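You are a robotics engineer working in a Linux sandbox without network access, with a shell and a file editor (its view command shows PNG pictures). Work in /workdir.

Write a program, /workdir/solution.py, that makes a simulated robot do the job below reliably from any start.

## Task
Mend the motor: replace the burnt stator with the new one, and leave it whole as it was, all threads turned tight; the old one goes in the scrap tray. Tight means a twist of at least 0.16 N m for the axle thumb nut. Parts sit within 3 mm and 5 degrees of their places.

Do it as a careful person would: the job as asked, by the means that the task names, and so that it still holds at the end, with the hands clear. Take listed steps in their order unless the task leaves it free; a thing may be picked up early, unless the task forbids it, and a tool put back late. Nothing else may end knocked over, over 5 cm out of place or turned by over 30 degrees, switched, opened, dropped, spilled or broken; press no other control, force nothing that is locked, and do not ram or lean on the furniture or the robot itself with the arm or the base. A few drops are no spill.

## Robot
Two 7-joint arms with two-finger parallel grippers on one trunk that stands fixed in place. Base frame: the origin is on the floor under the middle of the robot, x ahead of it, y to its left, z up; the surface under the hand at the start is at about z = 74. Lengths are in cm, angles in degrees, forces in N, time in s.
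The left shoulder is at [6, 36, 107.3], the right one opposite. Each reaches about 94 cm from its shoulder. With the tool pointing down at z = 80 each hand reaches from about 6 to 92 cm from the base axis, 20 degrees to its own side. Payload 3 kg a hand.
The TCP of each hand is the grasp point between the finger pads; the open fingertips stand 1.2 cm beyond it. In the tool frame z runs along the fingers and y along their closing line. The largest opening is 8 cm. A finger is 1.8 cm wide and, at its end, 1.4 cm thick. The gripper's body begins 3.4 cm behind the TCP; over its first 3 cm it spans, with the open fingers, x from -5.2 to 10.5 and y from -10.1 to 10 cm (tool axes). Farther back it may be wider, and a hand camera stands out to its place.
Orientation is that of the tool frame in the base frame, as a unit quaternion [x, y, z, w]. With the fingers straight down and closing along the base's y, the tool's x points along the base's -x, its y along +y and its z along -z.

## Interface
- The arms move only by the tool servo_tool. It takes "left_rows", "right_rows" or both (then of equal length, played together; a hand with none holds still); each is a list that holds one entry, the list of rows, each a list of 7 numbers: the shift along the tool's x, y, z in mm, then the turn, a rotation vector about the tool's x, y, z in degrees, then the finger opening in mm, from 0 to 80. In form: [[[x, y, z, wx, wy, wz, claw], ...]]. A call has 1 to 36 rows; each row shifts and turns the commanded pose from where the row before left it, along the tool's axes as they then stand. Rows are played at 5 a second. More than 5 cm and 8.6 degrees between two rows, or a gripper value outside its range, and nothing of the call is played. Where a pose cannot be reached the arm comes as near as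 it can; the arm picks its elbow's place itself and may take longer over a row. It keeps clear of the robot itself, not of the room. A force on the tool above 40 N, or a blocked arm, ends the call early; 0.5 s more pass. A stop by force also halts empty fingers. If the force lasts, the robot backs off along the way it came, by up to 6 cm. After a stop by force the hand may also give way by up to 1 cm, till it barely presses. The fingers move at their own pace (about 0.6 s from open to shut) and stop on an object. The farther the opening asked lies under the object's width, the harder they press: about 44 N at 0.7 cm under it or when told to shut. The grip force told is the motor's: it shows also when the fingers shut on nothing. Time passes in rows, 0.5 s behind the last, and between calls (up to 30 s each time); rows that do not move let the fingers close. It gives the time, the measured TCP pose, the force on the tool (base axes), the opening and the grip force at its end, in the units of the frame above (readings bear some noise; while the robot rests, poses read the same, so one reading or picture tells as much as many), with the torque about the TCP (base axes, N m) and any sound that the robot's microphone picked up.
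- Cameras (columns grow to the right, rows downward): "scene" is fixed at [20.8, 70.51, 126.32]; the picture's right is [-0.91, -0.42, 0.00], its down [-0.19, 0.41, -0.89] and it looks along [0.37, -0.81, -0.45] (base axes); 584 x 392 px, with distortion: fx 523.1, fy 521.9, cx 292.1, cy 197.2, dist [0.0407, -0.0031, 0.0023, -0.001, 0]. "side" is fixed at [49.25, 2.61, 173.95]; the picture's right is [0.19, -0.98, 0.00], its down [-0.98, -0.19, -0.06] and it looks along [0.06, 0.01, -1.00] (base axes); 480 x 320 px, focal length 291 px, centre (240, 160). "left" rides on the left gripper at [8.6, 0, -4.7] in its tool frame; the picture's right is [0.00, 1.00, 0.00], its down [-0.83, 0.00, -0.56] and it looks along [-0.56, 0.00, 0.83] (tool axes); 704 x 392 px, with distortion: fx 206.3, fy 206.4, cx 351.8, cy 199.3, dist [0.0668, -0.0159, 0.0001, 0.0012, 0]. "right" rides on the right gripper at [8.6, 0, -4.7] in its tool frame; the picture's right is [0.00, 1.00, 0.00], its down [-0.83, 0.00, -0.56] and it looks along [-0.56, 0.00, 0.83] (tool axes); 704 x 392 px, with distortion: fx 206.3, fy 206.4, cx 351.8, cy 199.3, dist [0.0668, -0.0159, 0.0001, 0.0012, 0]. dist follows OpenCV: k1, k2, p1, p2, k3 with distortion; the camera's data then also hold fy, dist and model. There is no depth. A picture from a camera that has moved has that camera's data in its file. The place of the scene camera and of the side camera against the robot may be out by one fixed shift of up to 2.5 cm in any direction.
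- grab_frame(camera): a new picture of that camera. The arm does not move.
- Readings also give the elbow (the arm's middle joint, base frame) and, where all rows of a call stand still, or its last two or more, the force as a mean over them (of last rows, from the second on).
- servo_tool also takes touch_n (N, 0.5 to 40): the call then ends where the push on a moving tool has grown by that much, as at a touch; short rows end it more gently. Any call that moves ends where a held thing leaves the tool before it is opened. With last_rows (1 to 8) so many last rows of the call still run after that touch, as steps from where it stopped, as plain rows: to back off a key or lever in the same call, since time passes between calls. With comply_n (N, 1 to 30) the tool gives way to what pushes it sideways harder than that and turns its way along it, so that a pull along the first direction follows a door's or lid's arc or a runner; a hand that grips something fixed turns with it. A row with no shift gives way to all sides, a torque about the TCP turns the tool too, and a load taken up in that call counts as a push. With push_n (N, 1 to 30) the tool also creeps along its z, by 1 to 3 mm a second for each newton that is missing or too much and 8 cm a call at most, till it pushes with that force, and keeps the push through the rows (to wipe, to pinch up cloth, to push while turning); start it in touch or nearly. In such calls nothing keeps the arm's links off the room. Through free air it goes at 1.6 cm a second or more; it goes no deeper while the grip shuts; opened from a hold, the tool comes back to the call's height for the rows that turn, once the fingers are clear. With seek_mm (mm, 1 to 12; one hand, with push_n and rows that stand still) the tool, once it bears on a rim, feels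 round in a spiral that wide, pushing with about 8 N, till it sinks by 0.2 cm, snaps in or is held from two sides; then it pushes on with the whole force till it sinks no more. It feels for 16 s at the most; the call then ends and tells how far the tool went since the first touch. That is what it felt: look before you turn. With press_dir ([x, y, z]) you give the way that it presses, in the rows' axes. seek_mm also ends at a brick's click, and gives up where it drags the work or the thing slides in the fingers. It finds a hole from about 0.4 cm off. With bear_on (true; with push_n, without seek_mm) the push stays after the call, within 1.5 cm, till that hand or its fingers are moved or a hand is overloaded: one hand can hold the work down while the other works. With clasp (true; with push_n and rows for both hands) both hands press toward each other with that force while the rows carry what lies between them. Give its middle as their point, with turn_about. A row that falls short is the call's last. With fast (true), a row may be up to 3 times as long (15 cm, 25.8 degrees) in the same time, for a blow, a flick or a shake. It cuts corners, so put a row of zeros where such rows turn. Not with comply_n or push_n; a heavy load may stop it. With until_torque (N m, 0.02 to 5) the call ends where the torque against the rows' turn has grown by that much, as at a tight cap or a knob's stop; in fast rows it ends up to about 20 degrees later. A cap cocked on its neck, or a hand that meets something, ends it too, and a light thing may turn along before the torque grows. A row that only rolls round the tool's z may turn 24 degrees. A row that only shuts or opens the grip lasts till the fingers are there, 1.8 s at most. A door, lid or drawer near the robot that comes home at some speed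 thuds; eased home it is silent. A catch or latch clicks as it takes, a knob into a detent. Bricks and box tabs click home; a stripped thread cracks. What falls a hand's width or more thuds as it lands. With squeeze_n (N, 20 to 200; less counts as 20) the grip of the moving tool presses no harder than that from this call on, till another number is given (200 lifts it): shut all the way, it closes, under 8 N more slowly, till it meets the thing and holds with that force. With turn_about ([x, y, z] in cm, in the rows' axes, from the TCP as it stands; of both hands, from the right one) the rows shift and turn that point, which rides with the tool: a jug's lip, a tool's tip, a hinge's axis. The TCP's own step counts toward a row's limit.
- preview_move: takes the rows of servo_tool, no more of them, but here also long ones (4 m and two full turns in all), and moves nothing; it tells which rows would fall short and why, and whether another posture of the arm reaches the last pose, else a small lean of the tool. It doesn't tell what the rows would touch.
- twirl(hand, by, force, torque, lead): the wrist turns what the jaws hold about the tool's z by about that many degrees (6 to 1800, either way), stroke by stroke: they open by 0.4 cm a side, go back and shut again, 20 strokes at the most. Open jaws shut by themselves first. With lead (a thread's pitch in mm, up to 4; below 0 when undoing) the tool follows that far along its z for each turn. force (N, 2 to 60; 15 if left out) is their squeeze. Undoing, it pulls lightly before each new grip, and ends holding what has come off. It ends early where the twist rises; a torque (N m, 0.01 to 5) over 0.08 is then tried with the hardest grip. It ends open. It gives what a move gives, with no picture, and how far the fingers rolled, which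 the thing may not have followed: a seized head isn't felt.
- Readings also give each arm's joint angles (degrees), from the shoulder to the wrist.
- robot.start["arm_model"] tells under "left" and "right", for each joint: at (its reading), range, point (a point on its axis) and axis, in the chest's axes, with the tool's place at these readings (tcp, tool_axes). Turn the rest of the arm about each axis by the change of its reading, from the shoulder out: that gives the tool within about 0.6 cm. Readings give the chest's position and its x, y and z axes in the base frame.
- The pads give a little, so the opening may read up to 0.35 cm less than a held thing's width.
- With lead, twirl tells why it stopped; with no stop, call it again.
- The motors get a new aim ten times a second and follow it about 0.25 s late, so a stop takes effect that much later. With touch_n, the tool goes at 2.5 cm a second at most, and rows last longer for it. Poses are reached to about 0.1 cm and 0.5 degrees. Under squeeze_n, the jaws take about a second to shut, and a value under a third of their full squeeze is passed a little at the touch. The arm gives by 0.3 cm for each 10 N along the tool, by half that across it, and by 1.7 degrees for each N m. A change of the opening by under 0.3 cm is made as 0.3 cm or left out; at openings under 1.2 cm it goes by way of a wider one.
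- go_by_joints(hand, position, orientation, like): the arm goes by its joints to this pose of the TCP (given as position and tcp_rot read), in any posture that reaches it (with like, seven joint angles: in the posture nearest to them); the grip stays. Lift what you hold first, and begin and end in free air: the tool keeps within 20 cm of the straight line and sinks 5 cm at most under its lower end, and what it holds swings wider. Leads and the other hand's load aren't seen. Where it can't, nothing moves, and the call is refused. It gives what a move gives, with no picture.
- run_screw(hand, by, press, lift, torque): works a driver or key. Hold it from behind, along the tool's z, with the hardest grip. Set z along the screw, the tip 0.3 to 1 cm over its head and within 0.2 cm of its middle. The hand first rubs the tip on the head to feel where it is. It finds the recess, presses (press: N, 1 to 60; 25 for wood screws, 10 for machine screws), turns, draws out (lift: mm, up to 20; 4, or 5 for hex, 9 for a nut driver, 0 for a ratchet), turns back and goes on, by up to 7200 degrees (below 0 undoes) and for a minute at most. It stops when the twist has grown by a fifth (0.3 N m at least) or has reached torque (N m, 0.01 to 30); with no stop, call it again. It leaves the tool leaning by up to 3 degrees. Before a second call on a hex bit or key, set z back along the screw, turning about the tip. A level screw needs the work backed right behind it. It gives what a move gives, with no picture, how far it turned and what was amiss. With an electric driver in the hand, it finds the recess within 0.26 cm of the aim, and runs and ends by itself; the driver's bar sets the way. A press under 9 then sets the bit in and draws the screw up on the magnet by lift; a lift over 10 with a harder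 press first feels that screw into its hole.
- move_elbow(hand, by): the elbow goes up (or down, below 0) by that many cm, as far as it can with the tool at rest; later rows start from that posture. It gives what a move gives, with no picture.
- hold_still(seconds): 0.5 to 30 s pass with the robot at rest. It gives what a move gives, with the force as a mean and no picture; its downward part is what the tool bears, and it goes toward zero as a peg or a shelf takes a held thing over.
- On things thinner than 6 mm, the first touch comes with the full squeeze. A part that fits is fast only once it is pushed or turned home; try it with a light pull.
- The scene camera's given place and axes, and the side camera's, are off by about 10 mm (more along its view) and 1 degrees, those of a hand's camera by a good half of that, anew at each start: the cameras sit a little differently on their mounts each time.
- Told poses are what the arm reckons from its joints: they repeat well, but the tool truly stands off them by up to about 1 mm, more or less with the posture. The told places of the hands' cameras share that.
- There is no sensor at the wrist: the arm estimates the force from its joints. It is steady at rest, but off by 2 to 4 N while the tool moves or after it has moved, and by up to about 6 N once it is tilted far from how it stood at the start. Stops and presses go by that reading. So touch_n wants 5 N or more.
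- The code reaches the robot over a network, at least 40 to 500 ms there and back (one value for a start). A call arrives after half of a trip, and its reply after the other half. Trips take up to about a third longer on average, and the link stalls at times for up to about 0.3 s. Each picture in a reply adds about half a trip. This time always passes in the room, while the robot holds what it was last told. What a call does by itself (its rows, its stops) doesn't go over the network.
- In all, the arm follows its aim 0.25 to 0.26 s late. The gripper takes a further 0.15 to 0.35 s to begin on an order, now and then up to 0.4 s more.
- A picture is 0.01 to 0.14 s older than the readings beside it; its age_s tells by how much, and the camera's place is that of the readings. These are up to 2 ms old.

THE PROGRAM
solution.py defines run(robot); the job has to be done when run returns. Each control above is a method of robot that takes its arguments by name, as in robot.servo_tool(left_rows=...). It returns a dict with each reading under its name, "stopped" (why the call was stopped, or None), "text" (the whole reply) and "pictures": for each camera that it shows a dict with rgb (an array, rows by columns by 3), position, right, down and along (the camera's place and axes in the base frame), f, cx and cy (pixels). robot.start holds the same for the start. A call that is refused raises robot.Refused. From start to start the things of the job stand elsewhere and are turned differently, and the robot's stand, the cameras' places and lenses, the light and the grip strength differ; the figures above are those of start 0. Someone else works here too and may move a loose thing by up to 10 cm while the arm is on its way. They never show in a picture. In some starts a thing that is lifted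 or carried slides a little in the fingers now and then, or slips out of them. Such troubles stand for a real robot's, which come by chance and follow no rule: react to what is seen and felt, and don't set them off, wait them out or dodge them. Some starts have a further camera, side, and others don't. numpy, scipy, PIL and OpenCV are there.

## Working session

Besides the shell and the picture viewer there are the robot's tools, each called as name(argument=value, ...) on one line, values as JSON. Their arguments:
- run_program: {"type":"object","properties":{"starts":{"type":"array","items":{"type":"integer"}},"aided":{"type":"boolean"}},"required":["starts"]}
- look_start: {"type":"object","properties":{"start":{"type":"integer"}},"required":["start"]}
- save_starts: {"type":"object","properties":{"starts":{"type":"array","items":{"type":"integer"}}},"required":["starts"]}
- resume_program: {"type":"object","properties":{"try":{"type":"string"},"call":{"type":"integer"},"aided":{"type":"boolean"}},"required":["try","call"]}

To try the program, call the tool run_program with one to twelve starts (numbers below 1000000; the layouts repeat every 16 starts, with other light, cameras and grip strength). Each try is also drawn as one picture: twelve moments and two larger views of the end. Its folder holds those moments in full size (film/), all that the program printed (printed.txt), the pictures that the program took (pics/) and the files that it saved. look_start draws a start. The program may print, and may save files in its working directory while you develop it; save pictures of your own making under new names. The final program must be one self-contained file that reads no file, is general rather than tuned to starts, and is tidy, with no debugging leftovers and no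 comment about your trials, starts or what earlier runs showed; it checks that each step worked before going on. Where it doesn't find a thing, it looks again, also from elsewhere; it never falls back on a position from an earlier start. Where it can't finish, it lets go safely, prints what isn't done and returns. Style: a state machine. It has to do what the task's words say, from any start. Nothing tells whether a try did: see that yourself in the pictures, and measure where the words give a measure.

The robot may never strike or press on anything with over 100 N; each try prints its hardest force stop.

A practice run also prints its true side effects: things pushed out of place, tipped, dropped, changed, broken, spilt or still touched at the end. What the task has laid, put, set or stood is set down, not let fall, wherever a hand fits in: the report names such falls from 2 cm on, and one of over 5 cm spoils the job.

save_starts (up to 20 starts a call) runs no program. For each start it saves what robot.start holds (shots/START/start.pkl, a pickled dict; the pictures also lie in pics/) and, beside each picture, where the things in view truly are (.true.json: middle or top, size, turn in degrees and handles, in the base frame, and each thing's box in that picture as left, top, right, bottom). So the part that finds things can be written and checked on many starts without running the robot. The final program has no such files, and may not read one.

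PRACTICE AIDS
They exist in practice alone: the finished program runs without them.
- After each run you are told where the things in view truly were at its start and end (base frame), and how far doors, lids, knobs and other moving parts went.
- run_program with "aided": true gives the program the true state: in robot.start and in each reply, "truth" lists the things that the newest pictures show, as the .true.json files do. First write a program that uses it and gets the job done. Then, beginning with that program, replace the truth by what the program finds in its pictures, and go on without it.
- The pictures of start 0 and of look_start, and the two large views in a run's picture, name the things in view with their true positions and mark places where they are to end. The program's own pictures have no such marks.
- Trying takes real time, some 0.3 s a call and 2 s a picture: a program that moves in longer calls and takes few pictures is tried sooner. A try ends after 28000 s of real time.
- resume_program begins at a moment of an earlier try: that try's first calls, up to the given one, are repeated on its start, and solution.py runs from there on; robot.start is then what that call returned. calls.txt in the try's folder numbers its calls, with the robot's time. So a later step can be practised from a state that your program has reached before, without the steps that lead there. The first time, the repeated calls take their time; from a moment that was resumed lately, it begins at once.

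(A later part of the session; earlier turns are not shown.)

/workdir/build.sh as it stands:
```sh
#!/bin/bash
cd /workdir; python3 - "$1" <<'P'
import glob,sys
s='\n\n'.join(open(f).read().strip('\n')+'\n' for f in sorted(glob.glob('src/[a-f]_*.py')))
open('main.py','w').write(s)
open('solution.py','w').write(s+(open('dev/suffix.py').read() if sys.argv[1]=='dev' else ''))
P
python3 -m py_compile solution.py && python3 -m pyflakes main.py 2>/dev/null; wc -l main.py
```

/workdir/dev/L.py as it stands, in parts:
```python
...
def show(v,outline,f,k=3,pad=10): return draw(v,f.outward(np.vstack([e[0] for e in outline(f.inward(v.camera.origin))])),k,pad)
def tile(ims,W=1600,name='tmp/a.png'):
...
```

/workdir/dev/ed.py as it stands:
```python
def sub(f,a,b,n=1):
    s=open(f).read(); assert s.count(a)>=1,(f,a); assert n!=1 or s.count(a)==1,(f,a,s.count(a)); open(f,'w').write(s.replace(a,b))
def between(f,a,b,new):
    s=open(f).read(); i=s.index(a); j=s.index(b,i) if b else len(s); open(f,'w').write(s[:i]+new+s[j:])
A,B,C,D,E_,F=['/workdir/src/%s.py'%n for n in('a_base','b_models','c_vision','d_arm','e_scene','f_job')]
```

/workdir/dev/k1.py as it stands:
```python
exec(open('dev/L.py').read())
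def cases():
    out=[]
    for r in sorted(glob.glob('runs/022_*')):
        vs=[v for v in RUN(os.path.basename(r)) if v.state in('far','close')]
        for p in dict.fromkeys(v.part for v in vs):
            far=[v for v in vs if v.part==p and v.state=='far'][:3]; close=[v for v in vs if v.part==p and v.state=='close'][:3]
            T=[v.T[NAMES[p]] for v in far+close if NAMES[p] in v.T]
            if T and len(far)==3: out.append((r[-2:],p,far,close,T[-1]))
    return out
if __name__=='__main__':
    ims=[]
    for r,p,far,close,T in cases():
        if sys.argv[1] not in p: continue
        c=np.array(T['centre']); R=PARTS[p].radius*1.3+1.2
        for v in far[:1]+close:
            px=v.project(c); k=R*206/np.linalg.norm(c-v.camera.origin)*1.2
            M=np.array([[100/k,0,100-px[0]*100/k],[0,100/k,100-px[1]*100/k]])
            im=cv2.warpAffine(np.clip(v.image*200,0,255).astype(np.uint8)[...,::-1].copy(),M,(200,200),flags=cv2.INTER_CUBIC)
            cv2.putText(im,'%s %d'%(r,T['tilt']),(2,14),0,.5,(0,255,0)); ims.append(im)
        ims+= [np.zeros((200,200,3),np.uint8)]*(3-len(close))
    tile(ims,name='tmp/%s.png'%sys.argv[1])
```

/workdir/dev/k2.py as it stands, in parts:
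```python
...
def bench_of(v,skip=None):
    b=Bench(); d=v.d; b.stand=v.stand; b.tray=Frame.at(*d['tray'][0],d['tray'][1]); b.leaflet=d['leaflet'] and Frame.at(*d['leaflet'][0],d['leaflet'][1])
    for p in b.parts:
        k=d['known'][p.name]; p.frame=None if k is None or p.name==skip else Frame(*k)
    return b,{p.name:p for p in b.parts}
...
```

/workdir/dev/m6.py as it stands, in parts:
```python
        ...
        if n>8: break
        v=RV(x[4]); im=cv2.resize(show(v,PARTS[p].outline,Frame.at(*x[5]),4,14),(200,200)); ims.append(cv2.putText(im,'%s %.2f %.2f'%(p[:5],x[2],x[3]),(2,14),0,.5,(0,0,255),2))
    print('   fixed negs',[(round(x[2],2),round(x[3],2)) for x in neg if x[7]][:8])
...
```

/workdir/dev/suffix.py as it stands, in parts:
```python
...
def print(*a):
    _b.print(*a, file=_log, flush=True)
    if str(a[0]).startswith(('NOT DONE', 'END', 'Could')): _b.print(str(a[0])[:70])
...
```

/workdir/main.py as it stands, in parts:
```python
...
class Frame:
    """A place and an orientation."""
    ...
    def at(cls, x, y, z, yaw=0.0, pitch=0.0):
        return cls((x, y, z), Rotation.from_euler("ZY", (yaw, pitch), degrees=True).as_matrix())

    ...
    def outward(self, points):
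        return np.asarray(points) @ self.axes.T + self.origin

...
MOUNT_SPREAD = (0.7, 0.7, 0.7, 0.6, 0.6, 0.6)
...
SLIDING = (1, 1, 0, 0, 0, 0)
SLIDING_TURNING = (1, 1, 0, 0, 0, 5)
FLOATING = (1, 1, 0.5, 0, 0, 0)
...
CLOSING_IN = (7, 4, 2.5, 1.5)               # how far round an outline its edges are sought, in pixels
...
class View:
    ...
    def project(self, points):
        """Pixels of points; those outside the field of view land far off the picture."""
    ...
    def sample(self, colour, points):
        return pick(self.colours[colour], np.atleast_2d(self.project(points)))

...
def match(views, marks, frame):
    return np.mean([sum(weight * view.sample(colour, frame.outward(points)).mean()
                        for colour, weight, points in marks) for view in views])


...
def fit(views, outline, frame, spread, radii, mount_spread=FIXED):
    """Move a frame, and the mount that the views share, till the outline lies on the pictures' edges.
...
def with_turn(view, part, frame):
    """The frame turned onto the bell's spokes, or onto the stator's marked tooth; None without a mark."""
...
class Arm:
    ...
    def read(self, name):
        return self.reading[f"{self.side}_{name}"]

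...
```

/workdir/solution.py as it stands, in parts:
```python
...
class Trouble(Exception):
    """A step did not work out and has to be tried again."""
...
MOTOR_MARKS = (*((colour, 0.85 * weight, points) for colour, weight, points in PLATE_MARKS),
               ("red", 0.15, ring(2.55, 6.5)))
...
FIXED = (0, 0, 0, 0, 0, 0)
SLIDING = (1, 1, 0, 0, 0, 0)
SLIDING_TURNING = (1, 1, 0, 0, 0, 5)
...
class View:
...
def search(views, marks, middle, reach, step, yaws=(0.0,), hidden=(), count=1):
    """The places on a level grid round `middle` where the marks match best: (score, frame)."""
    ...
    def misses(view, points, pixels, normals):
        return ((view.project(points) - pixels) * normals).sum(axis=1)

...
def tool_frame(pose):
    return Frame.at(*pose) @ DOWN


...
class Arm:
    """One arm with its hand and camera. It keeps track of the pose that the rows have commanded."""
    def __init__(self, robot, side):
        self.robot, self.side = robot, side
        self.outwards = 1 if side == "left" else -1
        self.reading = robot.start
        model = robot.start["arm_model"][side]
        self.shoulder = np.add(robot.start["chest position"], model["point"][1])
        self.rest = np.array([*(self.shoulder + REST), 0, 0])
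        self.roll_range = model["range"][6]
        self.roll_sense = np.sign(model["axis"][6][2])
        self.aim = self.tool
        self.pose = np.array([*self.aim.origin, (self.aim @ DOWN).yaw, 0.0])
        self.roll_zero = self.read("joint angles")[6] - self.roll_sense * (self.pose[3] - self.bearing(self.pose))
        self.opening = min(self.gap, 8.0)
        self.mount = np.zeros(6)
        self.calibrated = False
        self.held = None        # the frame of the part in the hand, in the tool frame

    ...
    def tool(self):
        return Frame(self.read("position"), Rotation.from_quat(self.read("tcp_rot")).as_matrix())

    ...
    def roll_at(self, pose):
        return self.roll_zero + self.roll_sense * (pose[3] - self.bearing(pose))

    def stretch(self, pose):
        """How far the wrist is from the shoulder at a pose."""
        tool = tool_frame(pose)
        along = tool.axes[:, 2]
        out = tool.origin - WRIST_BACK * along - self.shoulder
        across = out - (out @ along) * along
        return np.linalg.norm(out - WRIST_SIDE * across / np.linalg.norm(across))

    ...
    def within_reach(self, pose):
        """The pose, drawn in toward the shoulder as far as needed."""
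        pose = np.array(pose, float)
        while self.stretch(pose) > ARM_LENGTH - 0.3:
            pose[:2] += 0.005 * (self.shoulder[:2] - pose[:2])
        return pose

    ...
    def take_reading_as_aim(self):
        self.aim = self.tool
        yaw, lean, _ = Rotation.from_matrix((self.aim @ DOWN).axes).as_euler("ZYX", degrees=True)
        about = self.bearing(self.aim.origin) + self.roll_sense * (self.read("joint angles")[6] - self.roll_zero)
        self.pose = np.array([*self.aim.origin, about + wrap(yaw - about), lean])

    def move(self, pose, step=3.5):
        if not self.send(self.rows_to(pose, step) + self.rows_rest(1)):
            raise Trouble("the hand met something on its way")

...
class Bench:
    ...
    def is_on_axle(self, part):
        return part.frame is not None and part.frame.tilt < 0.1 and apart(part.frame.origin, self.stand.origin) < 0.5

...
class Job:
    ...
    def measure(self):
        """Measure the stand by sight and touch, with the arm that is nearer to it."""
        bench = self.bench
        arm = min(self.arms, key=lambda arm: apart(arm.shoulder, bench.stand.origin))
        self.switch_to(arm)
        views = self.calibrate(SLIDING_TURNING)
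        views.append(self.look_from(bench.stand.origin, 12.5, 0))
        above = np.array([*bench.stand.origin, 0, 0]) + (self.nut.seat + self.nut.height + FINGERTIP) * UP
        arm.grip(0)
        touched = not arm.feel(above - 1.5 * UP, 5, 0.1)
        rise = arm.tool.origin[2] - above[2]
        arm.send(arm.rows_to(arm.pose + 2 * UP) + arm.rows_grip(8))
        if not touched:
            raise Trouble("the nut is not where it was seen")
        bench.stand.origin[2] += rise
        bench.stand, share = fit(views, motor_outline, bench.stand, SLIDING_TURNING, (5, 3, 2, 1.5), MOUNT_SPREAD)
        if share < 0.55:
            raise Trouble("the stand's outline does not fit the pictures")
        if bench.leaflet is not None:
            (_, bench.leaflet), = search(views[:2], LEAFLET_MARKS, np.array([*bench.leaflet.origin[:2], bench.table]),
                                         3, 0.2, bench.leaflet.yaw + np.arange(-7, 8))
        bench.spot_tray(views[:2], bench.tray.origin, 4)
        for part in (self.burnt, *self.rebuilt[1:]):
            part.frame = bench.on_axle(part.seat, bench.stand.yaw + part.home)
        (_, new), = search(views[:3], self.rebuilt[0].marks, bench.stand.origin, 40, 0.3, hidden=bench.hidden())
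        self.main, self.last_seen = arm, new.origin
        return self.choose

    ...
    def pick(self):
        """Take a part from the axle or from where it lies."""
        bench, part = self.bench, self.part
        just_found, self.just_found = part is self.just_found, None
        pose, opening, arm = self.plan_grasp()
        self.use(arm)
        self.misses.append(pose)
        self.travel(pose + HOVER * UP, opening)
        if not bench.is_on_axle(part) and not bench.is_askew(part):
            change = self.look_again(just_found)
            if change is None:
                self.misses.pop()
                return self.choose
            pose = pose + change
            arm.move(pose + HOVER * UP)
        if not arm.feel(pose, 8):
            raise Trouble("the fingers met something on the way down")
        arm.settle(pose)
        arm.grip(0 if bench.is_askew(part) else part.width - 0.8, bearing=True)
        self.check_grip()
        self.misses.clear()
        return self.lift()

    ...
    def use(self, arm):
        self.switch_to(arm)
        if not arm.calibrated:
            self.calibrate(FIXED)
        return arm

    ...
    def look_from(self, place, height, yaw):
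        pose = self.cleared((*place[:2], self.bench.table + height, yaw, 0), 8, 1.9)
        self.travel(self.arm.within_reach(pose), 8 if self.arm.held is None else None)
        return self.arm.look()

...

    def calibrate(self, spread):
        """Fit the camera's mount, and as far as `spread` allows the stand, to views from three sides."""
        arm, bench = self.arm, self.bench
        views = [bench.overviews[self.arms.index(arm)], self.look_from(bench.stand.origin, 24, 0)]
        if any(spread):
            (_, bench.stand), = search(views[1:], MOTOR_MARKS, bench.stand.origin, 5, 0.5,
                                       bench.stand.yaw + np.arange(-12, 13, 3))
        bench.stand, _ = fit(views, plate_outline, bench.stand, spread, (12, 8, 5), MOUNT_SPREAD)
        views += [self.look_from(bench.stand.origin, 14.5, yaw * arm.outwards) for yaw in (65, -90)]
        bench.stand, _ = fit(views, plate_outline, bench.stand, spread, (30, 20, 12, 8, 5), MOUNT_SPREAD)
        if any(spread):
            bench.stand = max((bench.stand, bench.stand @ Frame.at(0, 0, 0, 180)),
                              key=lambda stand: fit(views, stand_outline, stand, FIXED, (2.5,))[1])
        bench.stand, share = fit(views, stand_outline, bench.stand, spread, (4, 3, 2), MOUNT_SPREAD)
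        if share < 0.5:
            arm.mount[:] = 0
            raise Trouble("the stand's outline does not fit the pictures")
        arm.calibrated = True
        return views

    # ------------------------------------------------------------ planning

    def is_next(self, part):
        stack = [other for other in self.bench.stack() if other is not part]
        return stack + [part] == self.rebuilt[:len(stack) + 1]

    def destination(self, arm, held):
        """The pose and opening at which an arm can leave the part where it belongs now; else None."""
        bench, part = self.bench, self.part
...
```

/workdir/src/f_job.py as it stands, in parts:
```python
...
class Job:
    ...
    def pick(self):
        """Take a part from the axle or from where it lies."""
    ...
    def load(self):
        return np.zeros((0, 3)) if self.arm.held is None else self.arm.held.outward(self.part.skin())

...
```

```bash
cd /workdir; cut -c1-200 runs/025_start106/log.txt | head -70; grep -H "Setback\|stopped in" runs/025*/log.txt | grep -v "start106\|torque grew\|it sank" | cut -c10-190
```

```text
[0 t0] survey 
[8 t7] measure 
   tray v025 True [65.52  4.45 74.2 ] y-0.9 t0 T [([65.4, 4.5], 89.0)]
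   stand [75.56  3.89 74.2 ] y-0.0 t0 tray [65.52  4.45 74.2 ] y-0.9 t0 leaflet [87.3 -5.8 74.2] y17.0 t0 left [-0.06 -0.4  -1.46 -0.65  0.81 -0.57] range [-122, 83]
[25 t44] find new stator
   spot v048 new stator None T ([66.3, -18.0], 74.0, 164.0, 0)
   identify v048 new stator at [ 66.26 -18.01  75.5 ] -> None T ([66.3, -18.0], 74.0, 164.0, 0)
   spot v068 new stator None T ([66.3, -18.0], 74.0, 164.0, 0)
   identify v068 new stator at [74.66  0.79 82.3 ] -> None T ([66.3, -18.0], 74.0, 164.0, 0)
   spot v082 new stator None T ([66.3, -18.0], 74.0, 164.0, 0)
   identify v082 new stator at [74.36  8.19 83.1 ] -> None T ([66.3, -18.0], 74.0, 164.0, 0)
   elbow right 21 [ -6.11 -15.02 129.22] -> [-10.39, -35.0, 135.6]
   elbow left 21 [ -6.09  56.81 129.41] -> [-9.9, 43.52, 134.91]
The new stator is not to be found.
[122 t254] find new stator
   elbow right 12 [ -9.29 -24.4  133.71] -> [-9.29, -24.4, 133.71]
   elbow right -10 [ 29.11 -39.59 130.09] -> [29.11, -39.59, 130.09]
   elbow right -15 [ 30.48 -44.38 127.3 ] -> [27.58, -34.82, 131.71]
   spot v138 new stator None T ([66.3, -18.0], 74.0, 164.0, 0)
   identify v138 new stator at [ 66.26 -18.01  75.1 ] -> None T ([66.3, -18.0], 74.0, 164.0, 0)
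   spot v160 new stator None T ([66.3, -18.0], 74.0, 164.0, 0)
   identify v160 new stator at [ 68.36 -19.31  75.5 ] -> None T ([66.3, -18.0], 74.0, 164.0, 0)
      [162] stopped in row 13 (right hand): the arm was blocked (forearm on something outside); the commanded pose is now  
Setback in 'find' (new stator): the hand met something on its way
[162 t339] recover new stator
[163 t340] find new stator
   elbow right -10 [ -4.77 -46.99 136.1 ] -> [-4.77, -46.99, 136.1]
   spot v176 new stator None T ([66.3, -18.0], 74.0, 164.0, 0)
   identify v176 new stator at [ 66.26 -18.01  75.1 ] -> None T ([66.3, -18.0], 74.0, 164.0, 0)
   elbow left 12 [ -9.21  48.11 133.5 ] -> [-9.21, 48.11, 133.5]
   elbow left -11 [ 30.    21.09 123.72] -> [30.0, 21.09, 123.72]
   elbow left -14 [ 29.6   18.29 121.19] -> [30.79, 27.01, 126.6]
   elbow left 12 [ -9.11  48.39 133.5 ] -> [-9.11, 48.39, 133.5]
   elbow left -12 [ 16.01  22.09 135.1 ] -> [16.01, 22.09, 135.1]
   elbow left -20 [ 14.3   14.39 130.31] -> [17.19, 27.29, 136.7]
   elbow right 9 [ -9.81 -26.81 134.41] -> [-9.81, -26.81, 134.41]
   elbow left 25 [ -3.79  61.19 125.6 ] -> [-10.3, 41.2, 135.1]
The new stator is not to be found.
[241 t511] recover new stator
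NOT DONE: new stator not fitted, bell not fitted, collar not fitted, thumb nut not fitted, burnt stator not in the tray, nut not tight
END calls 244 t 519 cpu 23
start100/log.txt:      [173] stopped in row 7 (right hand): the held thing left the tool; the commanded pose is now the measured one 
start100/log.txt:Setback in 'fit_on' (bell): it slipped from the fingers
start104/log.txt:      [307] stopped in row 21 (right hand): the arm was blocked; the commanded pose is now the measured one 
start104/log.txt:Setback in 'inspect' (burnt stator): the hand met something on its way
start107/log.txt:      [214] stopped in row 6 (right hand): the force on the tool passed its limit at 40 N (the readings are from after the ['heard: snap']
start108/log.txt:      [133] stopped in row 7 (right hand): the held thing left the tool; the commanded pose is now the measured one 
start108/log.txt:Setback in 'pick' (burnt stator): it slipped from the fingers
start108/log.txt:      [157] stopped in row 8 (right hand): the held thing left the tool; the commanded pose is now the measured one 
start108/log.txt:Setback in 'park' (burnt stator): it slipped from the fingers
start108/log.txt:Setback in 'park' (burnt stator): it is not between the fingers
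start108/log.txt:      [263] stopped in row 4 (right hand): the force on the tool changed by as much as was asked; the commanded pose now l ['heard: snap']
start108/log.txt:      [296] stopped in row 11 (right hand): the held thing left the tool; the commanded pose is now the measured one 
start108/log.txt:Setback in 'fit_on' (thumb nut): it slipped from the fingers
start111/log.txt:      [215] stopped in row 4 (right hand): the force on the tool changed by as much as was asked; the commanded pose now l ['heard: snap']
```

```bash
cd /workdir; cat > dev/m9.py <<'E'
exec(open('dev/k2.py').read().split(chr(10)+"if __name__")[0])
fs=sorted(glob.glob('runs/025_start106/v*.pkl'),key=lambda f:int(f.split('/v')[-1][:-4])); print([(f[-7:-4],pickle.load(open(f,'rb'))['side'][0],pickle.load(open(f,'rb'))['state'][:4]) for f in fs[:22]])
vs=[RV(f) for f in fs if 42<=int(f[-7:-4])<=48]; b,P=bench_of(vs[0],'new stator'); part=P['new stator']; ims=[]
print(vs[0].mount)
for v in vs:
    f,sh=fit([v],part.outline,Frame.at(66.3,-18,b.table),SLIDING,CLOSING_IN); print(f.origin,sh,[round(float(v.sample(c,f.outward(q)).mean()),2) for c,w,q in part.marks],with_turn(v,part,f) is not None,[pick(v.image,v.project(f.outward(q))[None])[0].mean(0) for c,w,q in part.marks])
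    ims.append(show(v,part.outline,f,3,20))
f,sh=fit(vs,part.outline,Frame.at(66.3,-18,b.table),SLIDING,CLOSING_IN); print(f.origin,sh)
f,sh=fit(vs,part.outline,Frame.at(66.3,-18,b.table),FLOATING,CLOSING_IN); print(f.origin,sh)
tile(ims+[v.rgb[...,::-1] for v in vs[:2]])
E
OMP_NUM_THREADS=1 python3 dev/m9.py
```

```text
[('003', 'l', 'surv'), ('004', 'r', 'surv'), ('007', 'l', 'surv'), ('008', 'r', 'surv'), ('013', 'l', 'meas'), ('016', 'l', 'meas'), ('018', 'l', 'meas'), ('021', 'l', 'meas'), ('030', 'r', 'find'), ('033', 'r', 'find'), ('035', 'r', 'find'), ('038', 'r', 'find'), ('040', 'r', 'find'), ('042', 'r', 'find'), ('044', 'r', 'find'), ('046', 'r', 'find'), ('048', 'r', 'find'), ('051', 'r', 'find'), ('053', 'r', 'find'), ('055', 'r', 'find'), ('057', 'r', 'find'), ('059', 'r', 'find')]
[-0.49 -0.5   0.15 -0.18  0.63 -0.09]
[ 65.98 -18.01  74.2 ] 0.9772727272727273 [0.95, 0.92] True [array([0.53, 0.77, 0.74], dtype=float32), array([0.41, 0.2 , 0.09], dtype=float32)]
[ 65.97 -17.97  74.2 ] 0.9696969696969697 [0.95, 0.9] True [array([0.48, 0.75, 0.72], dtype=float32), array([0.43, 0.22, 0.11], dtype=float32)]
[ 66.09 -18.28  74.2 ] 0.9624060150375939 [0.98, 0.93] True [array([0.52, 0.76, 0.75], dtype=float32), array([0.43, 0.21, 0.11], dtype=float32)]
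[ 66.41 -18.13  74.2 ] 0.9393939393939394 [0.98, 0.94] True [array([0.51, 0.79, 0.77], dtype=float32), array([0.44, 0.21, 0.09], dtype=float32)]
[ 65.98 -18.    74.2 ] 0.5954631379962193
[ 65.98 -18.06  74.11] 0.5879017013232514
```

View /workdir/tmp/a.png

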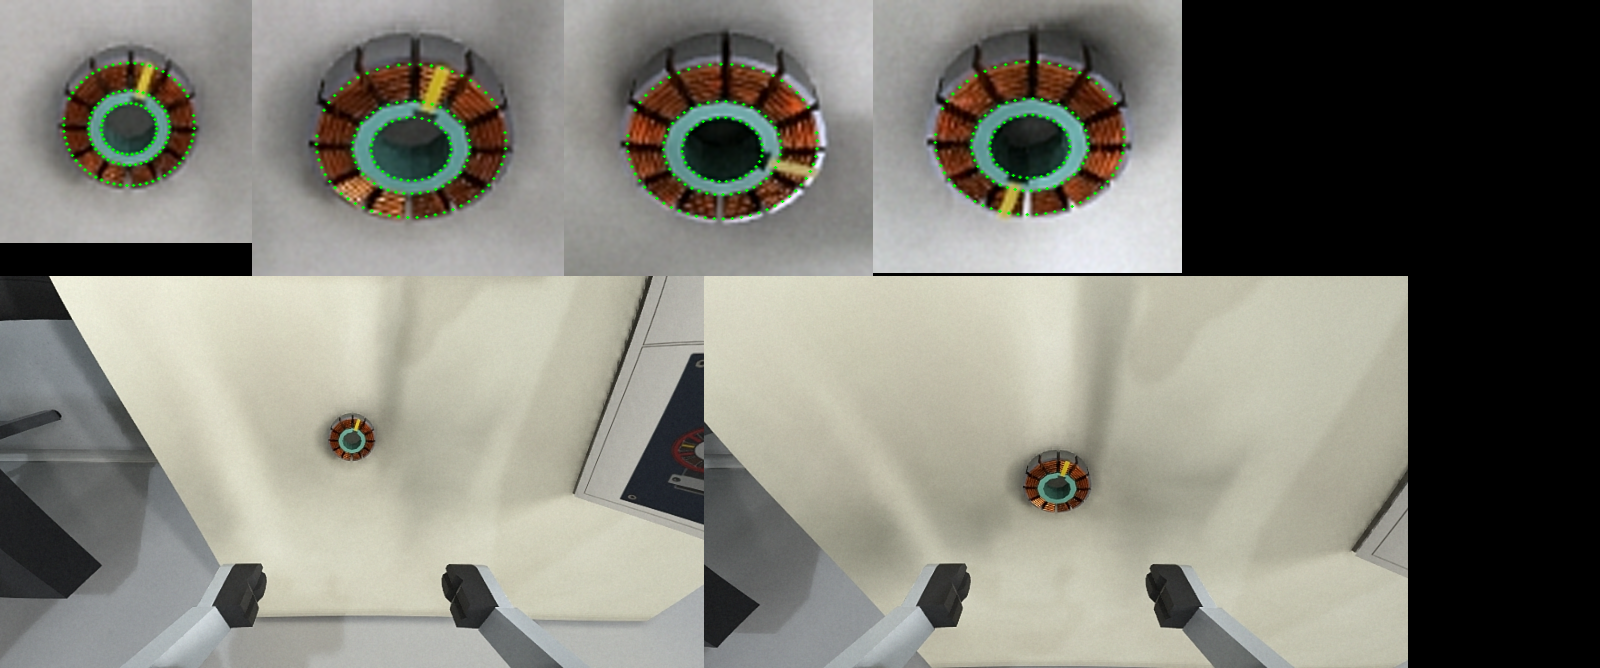

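```bash
cd /workdir; sed -n 20,27p runs/025_start106/calls.txt | cut -c1-250; cat > dev/n1.py <<'E'
exec(open('dev/k2.py').read().split(chr(10)+"if __name__")[0])
import re
for r in sorted(glob.glob('runs/02[45]*')):
    fs=sorted(glob.glob(r+'/v*.pkl'),key=lambda f:int(f.split('/v')[-1][:-4]))[:12]; vs=[RV(f) for f in fs]
    later=[v for v in vs if v.state=='find'][0]; me=[v for v in vs if v.state=='measure']; side=me[0].d['side']
    m=[v for v in vs if v.state=='survey' and v.d['side']==side][-1:]+me
    mount=me[-1].mount
    for v in m: v.mount=mount
    T=[v.T['burnt stator']['centre'] for v in vs if 'burnt stator' in v.T] or [v.T['motor bell']['centre'] for v in vs if 'motor bell' in v.T]
    st,sh=fit(m,motor_outline,later.stand,SLIDING_TURNING,(5,3,2,1.5),MOUNT_SPREAD); m0=mount.copy()
    s2,sh2=fit(m,motor_outline,st,(1,1,1,0,0,5),(5,3,2,1.5,1.5),MOUNT_SPREAD)
    print(r[5:],side[0],st.origin-(*T[0][:2],74),'%.2f'%sh,m0,'| free z',s2.origin-(*T[0][:2],74),'%.2f'%sh2,mount)
E
OMP_NUM_THREADS=1 python3 dev/n1.py
```

```text
20 33.7 s servo_tool
21 33.9 s grab_frame
22 35.5 s servo_tool
23 40.5 s servo_tool
24 42.1 s servo_tool
25 43.9 s servo_tool
26 47.5 s servo_tool
27 51.8 s servo_tool
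024_start10 l [-0.02 -0.06 -0.02] 0.75 [ 0.18  0.02  0.33  0.32 -0.01 -0.24] | free z [-0.02 -0.06  0.23] 0.76 [ 0.18  0.16  0.12  0.31 -0.01 -0.23]
024_start12 r [0.1  0.08 0.13] 0.83 [ 0.33 -0.44 -0.31 -0.15 -0.09  0.03] | free z [0.1  0.08 0.15] 0.83 [ 0.33 -0.42 -0.33 -0.16 -0.09  0.03]
024_start19 r [-0.09 -0.08 -0.01] 0.89 [ 0.37  0.29  0.16 -0.25 -0.11  0.18] | free z [-0.09 -0.07  1.2 ] 0.89 [ 0.37  0.97 -0.84 -0.25 -0.12  0.18]
024_start21 r [-0.03 -0.03  0.02] 0.86 [ 0.3   0.03 -0.84 -0.06 -0.02  0.04] | free z [-0.03 -0.03 -0.06] 0.86 [ 0.3  -0.01 -0.78 -0.06 -0.02  0.04]
024_start31 r [0.05 0.06 0.08] 0.83 [ 0.15 -0.37  0.01 -0.4  -0.03  0.08] | free z [ 0.05  0.06 -0.13] 0.83 [ 0.15 -0.49  0.18 -0.4  -0.03  0.09]
024_start36 r [-0.01  0.04  0.04] 0.88 [-0.15  0.72 -0.87  0.59 -0.42 -0.69] | free z [-0.01  0.04 -0.31] 0.88 [-0.15  0.53 -0.58  0.59 -0.42 -0.69]
024_start6 r [-0.02  0.04 -0.01] 0.86 [ 0.04 -0.43 -0.57 -0.28 -0.39  0.  ] | free z [-0.02  0.04  0.69] 0.86 [ 0.04 -0.04 -1.15 -0.28 -0.39  0.  ]
024_start8 r [ 0.03 -0.08 -0.01] 0.82 [ 0.31 -0.15  0.31 -0.04 -0.21 -0.34] | free z [ 0.03 -0.08  1.47] 0.83 [ 0.32  0.69 -0.91 -0.04 -0.21 -0.34]
025_start100 r [0.   0.1  0.02] 0.86 [-0.01  0.1  -0.11 -0.27  0.18 -0.28] | free z [ 0.    0.1  -0.73] 0.86 [-0.01 -0.32  0.51 -0.27  0.19 -0.28]
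025_start101 r [ 0.03 -0.05  0.04] 0.85 [-0.09 -0.01 -0.08  0.38 -0.07 -0.46] | free z [ 0.03 -0.05  0.46] 0.85 [-0.09  0.23 -0.43  0.37 -0.07 -0.47]
025_start102 r [-0.01  0.11  0.03] 0.84 [ 0.32 -0.18  0.15  0.19 -0.19 -0.34] | free z [-0.    0.11  1.66] 0.84 [ 0.32  0.73 -1.2   0.17 -0.19 -0.34]
025_start103 r [ 0.03 -0.08  0.  ] 0.84 [-0.55  0.06  0.81 -0.29  0.38 -0.44] | free z [ 0.03 -0.08  0.69] 0.84 [-0.55  0.45  0.24 -0.29  0.38 -0.44]
025_start104 r [-0.03  0.04  0.04] 0.82 [-0.07  0.03  0.23 -0.1  -0.03  0.31] | free z [-0.03  0.04  0.04] 0.82 [-0.07  0.03  0.24 -0.1  -0.02  0.31]
025_start105 r [-0.03  0.05 -0.03] 0.87 [ 0.06  0.22 -0.72  0.27 -0.14  0.34] | free z [-0.03  0.06 -0.85] 0.88 [ 0.07 -0.25 -0.04  0.27 -0.15  0.34]
025_start106 l [ 0.06 -0.11  0.2 ] 0.75 [-0.06 -0.4  -1.46 -0.65  0.81 -0.57] | free z [ 0.06 -0.11 -0.11] 0.75 [-0.06 -0.58 -1.2  -0.66  0.82 -0.57]
025_start107 r [ 0.04 -0.06  0.  ] 0.81 [-0.3   0.14  1.   -0.66  0.33 -0.75] | free z [ 0.04 -0.06  1.01] 0.81 [-0.3   0.7   0.16 -0.66  0.33 -0.74]
025_start108 r [ 0.03 -0.01  0.01] 0.85 [-0.19 -0.16 -0.64  0.35 -0.05 -0.11] | free z [ 0.03 -0.01 -0.58] 0.85 [-0.19 -0.49 -0.15  0.35 -0.05 -0.11]
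025_start109 r [ 0.06 -0.04  0.01] 0.87 [ 0.52 -0.1  -0.52 -0.59  0.08 -0.15] | free z [ 0.06 -0.04  0.08] 0.87 [ 0.52 -0.06 -0.57 -0.59  0.08 -0.15]
025_start110 r [-0.01  0.01  0.  ] 0.86 [ 0.51  0.07 -0.53  0.52  0.08 -0.15] | free z [-0.01  0.01  0.18] 0.86 [ 0.51  0.17 -0.67  0.52  0.08 -0.15]
025_start111 r [0.02 0.06 0.  ] 0.85 [ 0.57  0.35  0.45 -0.07 -0.04  0.14] | free z [ 0.02  0.06 -0.29] 0.84 [ 0.57  0.18  0.69 -0.07 -0.04  0.14]
```

```bash
cd /workdir; cat > dev/n2.py <<'E'
exec(open('dev/k2.py').read().split(chr(10)+"if __name__")[0])
import re
for r in sorted(glob.glob('runs/02[45]*')):
    fs=sorted(glob.glob(r+'/v*.pkl'),key=lambda f:int(f.split('/v')[-1][:-4])); nums=[int(f.split('/v')[-1][:-4]) for f in fs]
    n=[int(m[1]) for l in open(r+'/log.txt') for m in [re.match(r'\s*identify v(\d+) new stator',l)] if m][0]; i=nums.index(n)
    close=[RV(f) for f in fs[i-2:i+1]]; b,P=bench_of(close[0],'new stator'); part=P['new stator']; side=close[0].d['side']
    if 'new stator' not in close[0].T: continue
    T=close[0].T['new stator']['centre']; g=Frame.at(*T[:2],b.table)
    def test():
        each=[fit([v],part.outline,g,SLIDING,CLOSING_IN)[0].origin[:2]-T[:2] for v in close]
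        return '%.2f spread %.2f'%(fit(close,part.outline,g,SLIDING,CLOSING_IN)[1],np.ptp(each,axis=0).max())
    vs=[RV(f) for f in fs[:i-5]]; main=[v for v in vs if v.state=='measure'][0].d['side']
    s=r[5:]+' '+test()
    if side!=main:
        cal=[v for v in vs if v.d['side']==side]; cal=[v for v in cal if v.state=='survey'][-1:]+[v for v in cal if v.state=='find'][:3]; mount=np.zeros(6)
        for v in cal+close: v.mount=mount
        sp=(.3,.3,0,0,0,.5); st=b.stand
        st,_=fit(cal[:2],plate_outline,st,sp,(12,8,5),MOUNT_SPREAD); st,_=fit(cal,plate_outline,st,sp,(30,20,12,8,5),MOUNT_SPREAD); st,sh=fit(cal,stand_outline,st,sp,(4,3,2,1.5),MOUNT_SPREAD)
        s+=' SECOND -> '+test()+' %s %.2f %.2f'%(st.origin-b.stand.origin,st.yaw-b.stand.yaw,sh)
    print(s)
E
OMP_NUM_THREADS=1 python3 dev/n2.py
```

```text
024_start10 0.71 spread 0.15 SECOND -> 0.75 spread 0.13 [-0.05  0.01  0.  ] 0.02 0.72
024_start12 0.95 spread 0.03
024_start19 0.97 spread 0.03
024_start21 0.96 spread 0.04
024_start31 0.95 spread 0.07
024_start36 0.98 spread 0.04
024_start6 0.96 spread 0.05
024_start8 0.84 spread 0.02
025_start100 0.94 spread 0.06
025_start101 0.97 spread 0.02
025_start102 0.95 spread 0.03
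025_start103 0.95 spread 0.05
025_start104 0.95 spread 0.03
025_start105 0.97 spread 0.02
025_start106 0.35 spread 0.44 SECOND -> 0.93 spread 0.05 [-0.18  0.07  0.  ] 0.07 0.73
025_start107 0.95 spread 0.02
025_start108 0.97 spread 0.03
025_start109 0.94 spread 0.06
025_start110 0.96 spread 0.06
025_start111 0.96 spread 0.02
```

```bash
cd /workdir; tail -22 runs/025_start104/log.txt | cut -c1-220; ls runs/025_start104 runs/025_start104/film | head -60 | tr '\n' ' '; sed -n 304,312p runs/025_start104/calls.txt; python3 - <<'E'
import pickle,glob
for r,ns in (('106',range(150,180)),('104',range(295,335))):
  for n in ns:
    try: d=pickle.load(open('/workdir/runs/025_start%s/v%03d.pkl'%(r,n),'rb')); print(r,n,d['side'],d['p'],d['q'],d['leaflet'])
    except FileNotFoundError: pass
E
```

```text
   resists False
      [294] stopped in row 8 (right hand): the torque grew by the amount asked; the commanded pose is now the measured one 
   turn stopped h 7.90 gap 2.59 M [0.0, -0.17, 0.37]
     step M 0.26 gap 2.56 F 34
     step M 0.51 gap 2.66 F 35
   resists True
   spot v302 thumb nut [75.47 -0.97 82.  ] y-90.5 t0 T ([75.5, -1.0], 81.9, -79.0, 0)
[302 t539] inspect thumb nut
   tray v305 True [76.82 22.93 74.04] y0.2 t0 T [([77.0, 23.0], -90.0)]
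   spot v305 burnt stator [77.49 22.97 74.44] y29.7 t0 T ([77.5, 22.9], 74.4, -60.0, 0)
      [307] stopped in row 21 (right hand): the arm was blocked; the commanded pose is now the measured one 
Setback in 'inspect' (burnt stator): the hand met something on its way
[307 t552] recover burnt stator
[308 t553] find burnt stator
   elbow right -17 [ -4.42 -53.79 132.7 ] -> [-7.62, -42.38, 136.29]
   spot v323 burnt stator [77.35 22.86 74.44] y0.0 t0 T ([77.5, 22.9], 74.4, -60.0, 0)
   identify v323 burnt stator at [77.49 22.97 75.34] -> [77.35 22.86 74.44] y0.0 t0 T ([77.5, 22.9], 74.4, -60.0, 0)
[323 t578] inspect thumb nut
   tray v328 True [76.8  22.92 74.04] y0.3 t0 T [([77.0, 23.0], -90.0)]
   spot v328 burnt stator [77.48 22.94 74.44] y0.0 t0 T ([77.5, 22.9], 74.4, -60.0, 0)
The motor is mended: new stator in, nut tight, burnt stator in the tray.
END calls 330 t 600 cpu 13
runs/025_start104: calls.txt film film.png log.txt pics printed.txt solution.py v003.pkl v004.pkl v009.pkl v012.pkl v014.pkl v017.pkl v024.pkl v026.pkl v028.pkl v031.pkl v091.pkl v105.pkl v119.pkl v124.pkl v127.pkl v129.pkl v138.pkl v140.pkl v148.pkl v153.pkl v165.pkl v168.pkl v176.pkl v181.pkl v184.pkl v193.pkl v202.pkl v205.pkl v213.pkl v218.pkl v221.pkl v232.pkl v302.pkl v305.pkl v313.pkl v315.pkl v317.pkl v319.pkl v321.pkl v323.pkl v328.pkl  runs/025_start104/film: 00_0s.png 01_30s.png 02_53s.png 03_88s.png 04_118s.png 05_147s.png 06_185s.png 07_238s.png 08_306s.png 304 544.4 s servo_tool
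305 544.5 s grab_frame
306 547.2 s servo_tool
307 552.0 s servo_tool
308 552.9 s servo_tool
309 554.4 s move_elbow
310 555.4 s servo_tool
311 559.1 s servo_tool
312 561.7 s servo_tool
106 151 right [ 75.51 -18.11  90.17] [0.001, 1.0, -0.002, 0.0] (array([87.3, -5.8, 74.2]), np.float64(17.0))
106 153 right [ 75.53 -18.13  90.16] [-0.706, 0.708, -0.002, 0.001] (array([87.3, -5.8, 74.2]), np.float64(17.0))
106 156 right [ 68.32 -19.31  82.52] [-0.706, 0.708, 0.001, -0.001] (array([87.3, -5.8, 74.2]), np.float64(17.0))
106 158 right [ 68.39 -19.3   82.56] [0.001, 1.0, -0.001, 0.001] (array([87.3, -5.8, 74.2]), np.float64(17.0))
106 160 right [ 68.35 -19.32  82.44] [0.706, 0.708, 0.003, -0.001] (array([87.3, -5.8, 74.2]), np.float64(17.0))
106 166 right [ 66.3  -18.04  90.2 ] [0.706, 0.708, 0.0, -0.001] (array([87.3, -5.8, 74.2]), np.float64(17.0))
106 168 right [ 66.3  -18.02  90.15] [-0.002, 1.0, -0.001, 0.003] (array([87.3, -5.8, 74.2]), np.float64(17.0))
106 170 right [ 66.24 -18.03  90.23] [-0.707, 0.707, 0.003, -0.001] (array([87.3, -5.8, 74.2]), np.float64(17.0))
106 172 right [ 66.28 -18.    82.06] [-0.706, 0.708, -0.001, 0.001] (array([87.3, -5.8, 74.2]), np.float64(17.0))
106 174 right [ 66.3  -18.01  82.08] [0.001, 1.0, 0.0, -0.001] (array([87.3, -5.8, 74.2]), np.float64(17.0))
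106 176 right [ 66.28 -18.04  82.18] [0.708, 0.706, 0.0, 0.0] (array([87.3, -5.8, 74.2]), np.float64(17.0))
106 179 right [75.52  3.89 90.18] [-0.001, 1.0, 0.001, 0.0] (array([87.3, -5.8, 74.2]), np.float64(17.0))
104 302 right [75.47 -0.97 87.48] [0.828, -0.561, 0.0, 0.0] (array([90.  ,  7.9 , 74.04]), np.float64(8.000000000000002))
104 305 right [68.99 13.5  88.03] [0.002, 1.0, 0.003, 0.0] (array([90.  ,  7.9 , 74.04]), np.float64(8.000000000000002))
104 313 left [77.53 22.94 90.1 ] [0.708, 0.706, 0.001, -0.001] (array([90.  ,  7.9 , 74.04]), np.float64(8.000000000000002))
104 315 left [77.5  22.87 90.02] [0.001, 1.0, -0.002, 0.0] (array([90.  ,  7.9 , 74.04]), np.float64(8.000000000000002))
104 317 left [77.5  22.96 90.07] [-0.707, 0.707, 0.001, 0.001] (array([90.  ,  7.9 , 74.04]), np.float64(8.000000000000002))
104 319 left [77.46 22.95 82.35] [-0.706, 0.708, -0.003, 0.001] (array([90.  ,  7.9 , 74.04]), np.float64(8.000000000000002))
104 321 left [77.55 22.97 82.32] [-0.001, 1.0, 0.001, -0.001] (array([90.  ,  7.9 , 74.04]), np.float64(8.000000000000002))
104 323 left [77.51 22.91 82.38] [0.708, 0.706, -0.002, 0.002] (array([90.  ,  7.9 , 74.04]), np.float64(8.000000000000002))
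104 328 right [69.09 13.7  87.97] [-0.001, 1.0, 0.001, 0.001] (array([90.  ,  7.9 , 74.04]), np.float64(8.000000000000002))
```

View /workdir/runs/025_start104/film.png

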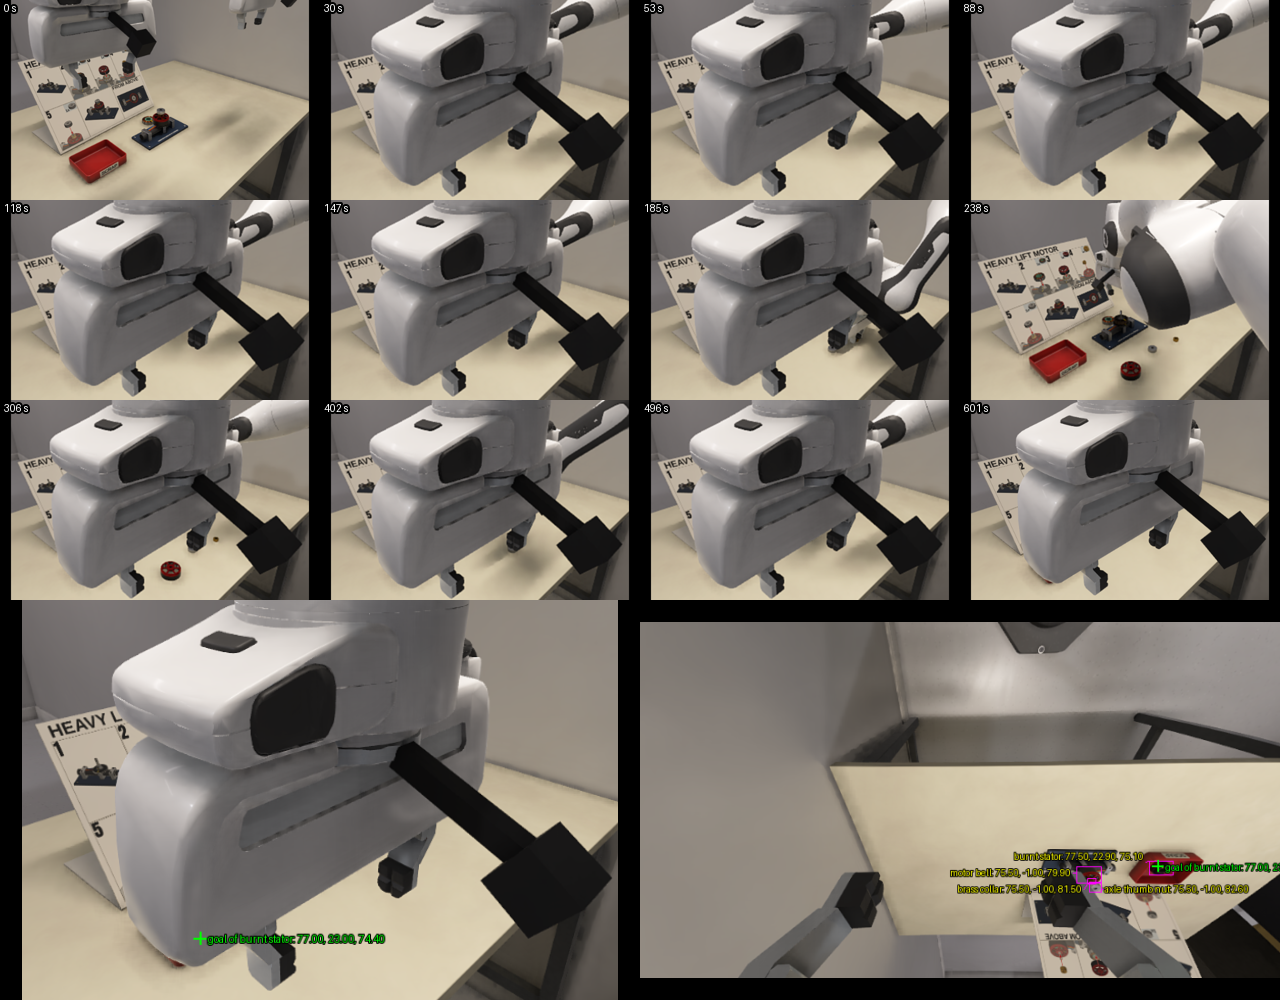

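```bash
cd /workdir; python3 - <<'E'
exec(open('dev/ed.py').read())
between(F,'    def calibrate(','    # ------------------------------------------------------------ planning','''    def calibrate(self):
        """Fit the camera's mount and the stand to views from three sides; gives the stand and the views."""
        arm, stand, first = self.arm, self.bench.stand, self.main is None
        views = [self.bench.overviews[self.arms.index(arm)], self.look_from(stand.origin, 24, 0)]
        if first:
            (_, stand), = search(views[1:], MOTOR_MARKS, stand.origin, 5, 0.5, stand.yaw + np.arange(-12, 13, 3))
        spread = SLIDING_TURNING if first else NEARLY_FIXED
        stand, _ = fit(views, plate_outline, stand, spread, (12, 8, 5), MOUNT_SPREAD)
        views += [self.look_from(stand.origin, 14.5, yaw * arm.outwards) for yaw in (65, -90)]
        stand, _ = fit(views, plate_outline, stand, spread, (30, 20, 12, 8, 5), MOUNT_SPREAD)
        if first:
            stand = max((stand, stand @ Frame.at(0, 0, 0, 180)),
                        key=lambda frame: fit(views, stand_outline, frame, FIXED, (2.5,))[1])
        stand, share = fit(views, stand_outline, stand, spread, (4, 3, 2, 1.5), MOUNT_SPREAD)
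        if share < 0.45:
            arm.mount[:] = 0
            raise Trouble("the stand's outline does not fit the pictures")
        return stand, views

''')
sub(F,'''        views = self.calibrate(SLIDING_TURNING)
''','''        bench.stand, views = self.calibrate()
''')
sub(F,'''        self.main, self.last_seen = arm, new.origin
''','''        self.main, self.last_seen, arm.bias = arm, new.origin, np.zeros(3)
''')
sub(F,'''        if not arm.calibrated:
            self.calibrate(FIXED)
''','''        if arm.bias is None:
            arm.bias = self.calibrate()[0].origin - self.bench.stand.origin
''')
sub(F,'''        self.misses.append(pose)
''','''        self.misses.append(pose)
        if bench.is_on_axle(part):
            part.frame = Frame(part.frame.origin + arm.bias, part.frame.axes)
            pose = pose + (*arm.bias, 0, 0)
''')
sub(D,'''        self.calibrated = False
''','''        self.bias = None        # how far this arm reckons the stand off its known place; None till calibrated
''')
sub(C,'''SLIDING = ''','''NEARLY_FIXED = (0.3, 0.3, 0, 0, 0, 0.5)
SLIDING = ''')
E
./build.sh final; cat >> solution.py <<'E'

np.set_printoptions(precision=0, suppress=True, linewidth=200)
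def run(robot):
    arms=[Arm(robot,s) for s in('left','right')]
    print(robot.start['arm_model']['right']['range'])
    def say(a,t): print(t,a.side[0],a.tool.origin,np.array(a.read('joint angles')),np.array(a.read('elbow')),'%.1f'%a.reading['time'])
    def home(a):
        q=Rotation.from_matrix(tool_frame(a.rest).axes).as_quat()
        like=list(a.read('joint angles')); like[0]=like[2]=like[4]=0; like[1]=-45; like[6]=a.roll_at(a.rest)
        try: a.reading=robot.go_by_joints(hand=a.side,position=a.rest[:3].tolist(),orientation=q.tolist(),like=[float(x) for x in like])
        except robot.Refused as e: print('refused',e); return
        a.take_reading_as_aim(); say(a,'home'); print('   ',a.reading['stopped'],a.pose,a.reading['text'][:150].replace('\n','|'))
    for a in arms: home(a)
    a=arms[1]
    for p in ((69,13,90,0,0),(68,-19,90,-90,0),(45,4,90,90,0),(72,-1,92,110,0)):
        a.move((*p[:2],106,*p[3:])) if a.stretch((*p[:2],106,*p[3:]))<71 else a.move(a.within_reach((*p[:2],106,*p[3:])))
        a.move(p); say(a,'out')
        a.move(a.within_reach((*p[:2],106,*p[3:]))); say(a,'up')
        home(a)
E
```

```text
1600 main.py
```

run_program(starts=[104], aided=true)

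```text
start 104: the program ran to its end; ended at 47 s after 18 calls; force stops 0; side effects: none; picture: runs/026_start104/film.png
truly, at the start (base frame, cm): new stator middle [83.8, -2.7, 74.7], turned -94.0 degrees; brass collar middle [75.5, -1.0, 81.5], turned -90.0 degrees; motor bell middle [75.5, -1.0, 79.9], turned -90.0 degrees; axle thumb nut middle [75.5, -1.0, 82.6], turned -90.0 degrees; burnt stator middle [75.5, -1.0, 79.5], turned -90.0 degrees; scrap tray top [77.0, 23.0, 74.4], turned -90.0 degrees; scrap tray middle [77.0, 23.0, 75.5], turned -90.0 degrees
truly, at the end (base frame, cm): new stator middle [83.8, -2.7, 74.7], turned -94.0 degrees; brass collar middle [75.5, -1.0, 81.5], turned -90.0 degrees; motor bell middle [75.5, -1.0, 79.9], turned -90.0 degrees; axle thumb nut middle [75.5, -1.0, 82.6], turned -90.0 degrees; burnt stator middle [75.5, -1.0, 79.5], turned -90.0 degrees; scrap tray top [77.0, 23.0, 74.4], turned -90.0 degrees
[[-164.0, 164.0], [-99.0, 99.0], [-164.0, 164.0], [6.0, 174.0], [-164.0, 164.0], [-33.0, 179.0], [-209.0, 119.0]]
home l [ 37.  36. 108.] [-30. -50.  27. 156.  21.  72. -20.] [ -9.  23. 133.] 2.0
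    None [ 37.  36. 108.  -0.   0.] time: 2.0|left_position: [37.0, 36.0, 107.77]|left_tcp_rot: [0.001, 1.0, 0.0, -0.001]|left_wrist_force: [1.1, -1.6, -1.8]|left_moment: [0.4, -0.01, 0.
home r [ 37. -36. 108.] [-34. -52.  30. 156.  24.  73. -22.] [ -8. -21. 132.] 4.2
    None [ 37. -36. 108.   0.  -0.] time: 4.2|left_position: [37.04, 35.99, 107.79]|left_tcp_rot: [0.001, 1.0, 0.0, -0.002]|left_wrist_force: [0.7, -1.2, -1.4]|left_moment: [0.28, 0.03, 
out r [69. 13. 90.] [-124.  -72.  131.   41.   47.   80.   26.] [ 29. -13. 112.] 10.3
up r [ 67.  12. 106.] [-124.  -60.  129.   38.   42.   93.   27.] [ 28. -15. 119.] 12.1
home r [ 37. -36. 108.] [-71. -80.  51. 152.  50.  98. -49.] [  2.  -5. 118.] 16.1
    None [ 37. -36. 108.  -0.   0.] time: 16.1|left_position: [37.02, 35.99, 107.78]|left_tcp_rot: [0.001, 1.0, 0.0, -0.002]|left_wrist_force: [1.0, -1.2, -0.4]|left_moment: [0.27, 0.12,
out r [ 68. -19.  90.] [-104.  -82.   91.  100.   83.   87.   66.] [ 21.  -8. 111.] 21.1
up r [ 68. -19. 106.] [-106.  -72.   80.   92.   72.   99.   69.] [ 22. -10. 118.] 23.1
home r [ 37. -36. 108.] [-59. -68.  46. 154.  42.  87. -40.] [ -3. -10. 124.] 26.4
    None [ 37. -36. 108.   0.  -0.] time: 26.4|left_position: [37.0, 35.99, 107.78]|left_tcp_rot: [0.001, 1.0, 0.0, -0.002]|left_wrist_force: [-1.0, 0.0, -0.5]|left_moment: [0.14, 0.03, 
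out r [45.  4. 90.] [-63. -54. 102. 120.  62.  63. -83.] [  1.  -9. 124.] 31.4
up r [ 45.   4. 106.] [-56. -48.  84. 114.  49.  79. -78.] [ -0. -12. 129.] 33.1
home r [ 37. -36. 108.] [-34. -52.  30. 156.  24.  73. -22.] [ -8. -21. 132.] 35.4
    None [ 37. -36. 108.   0.  -0.] time: 35.4|left_position: [37.01, 35.98, 107.78]|left_tcp_rot: [0.001, 1.0, 0.0, -0.002]|left_wrist_force: [0.7, 0.6, -2.0]|left_moment: [-0.01, 0.1, 
out r [72. -1. 92.] [ -1.  55.  45.  71. -38.  69. -65.] [ 35. -31. 121.] 40.9
up r [ 72.  -1. 106.] [  2.  48.  47.  60. -33.  84. -69.] [ 33. -29. 124.] 42.6
home r [ 37. -36. 108.] [-71. -80.  51. 152.  50.  98. -49.] [  2.  -5. 118.] 47.0
    None [ 37. -36. 108.   0.  -0.] time: 47.0|left_position: [37.01, 36.0, 107.78]|left_tcp_rot: [0.001, 1.0, 0.0, -0.002]|left_wrist_force: [1.3, -0.2, -2.2]|left_moment: [0.17, 0.19,
```

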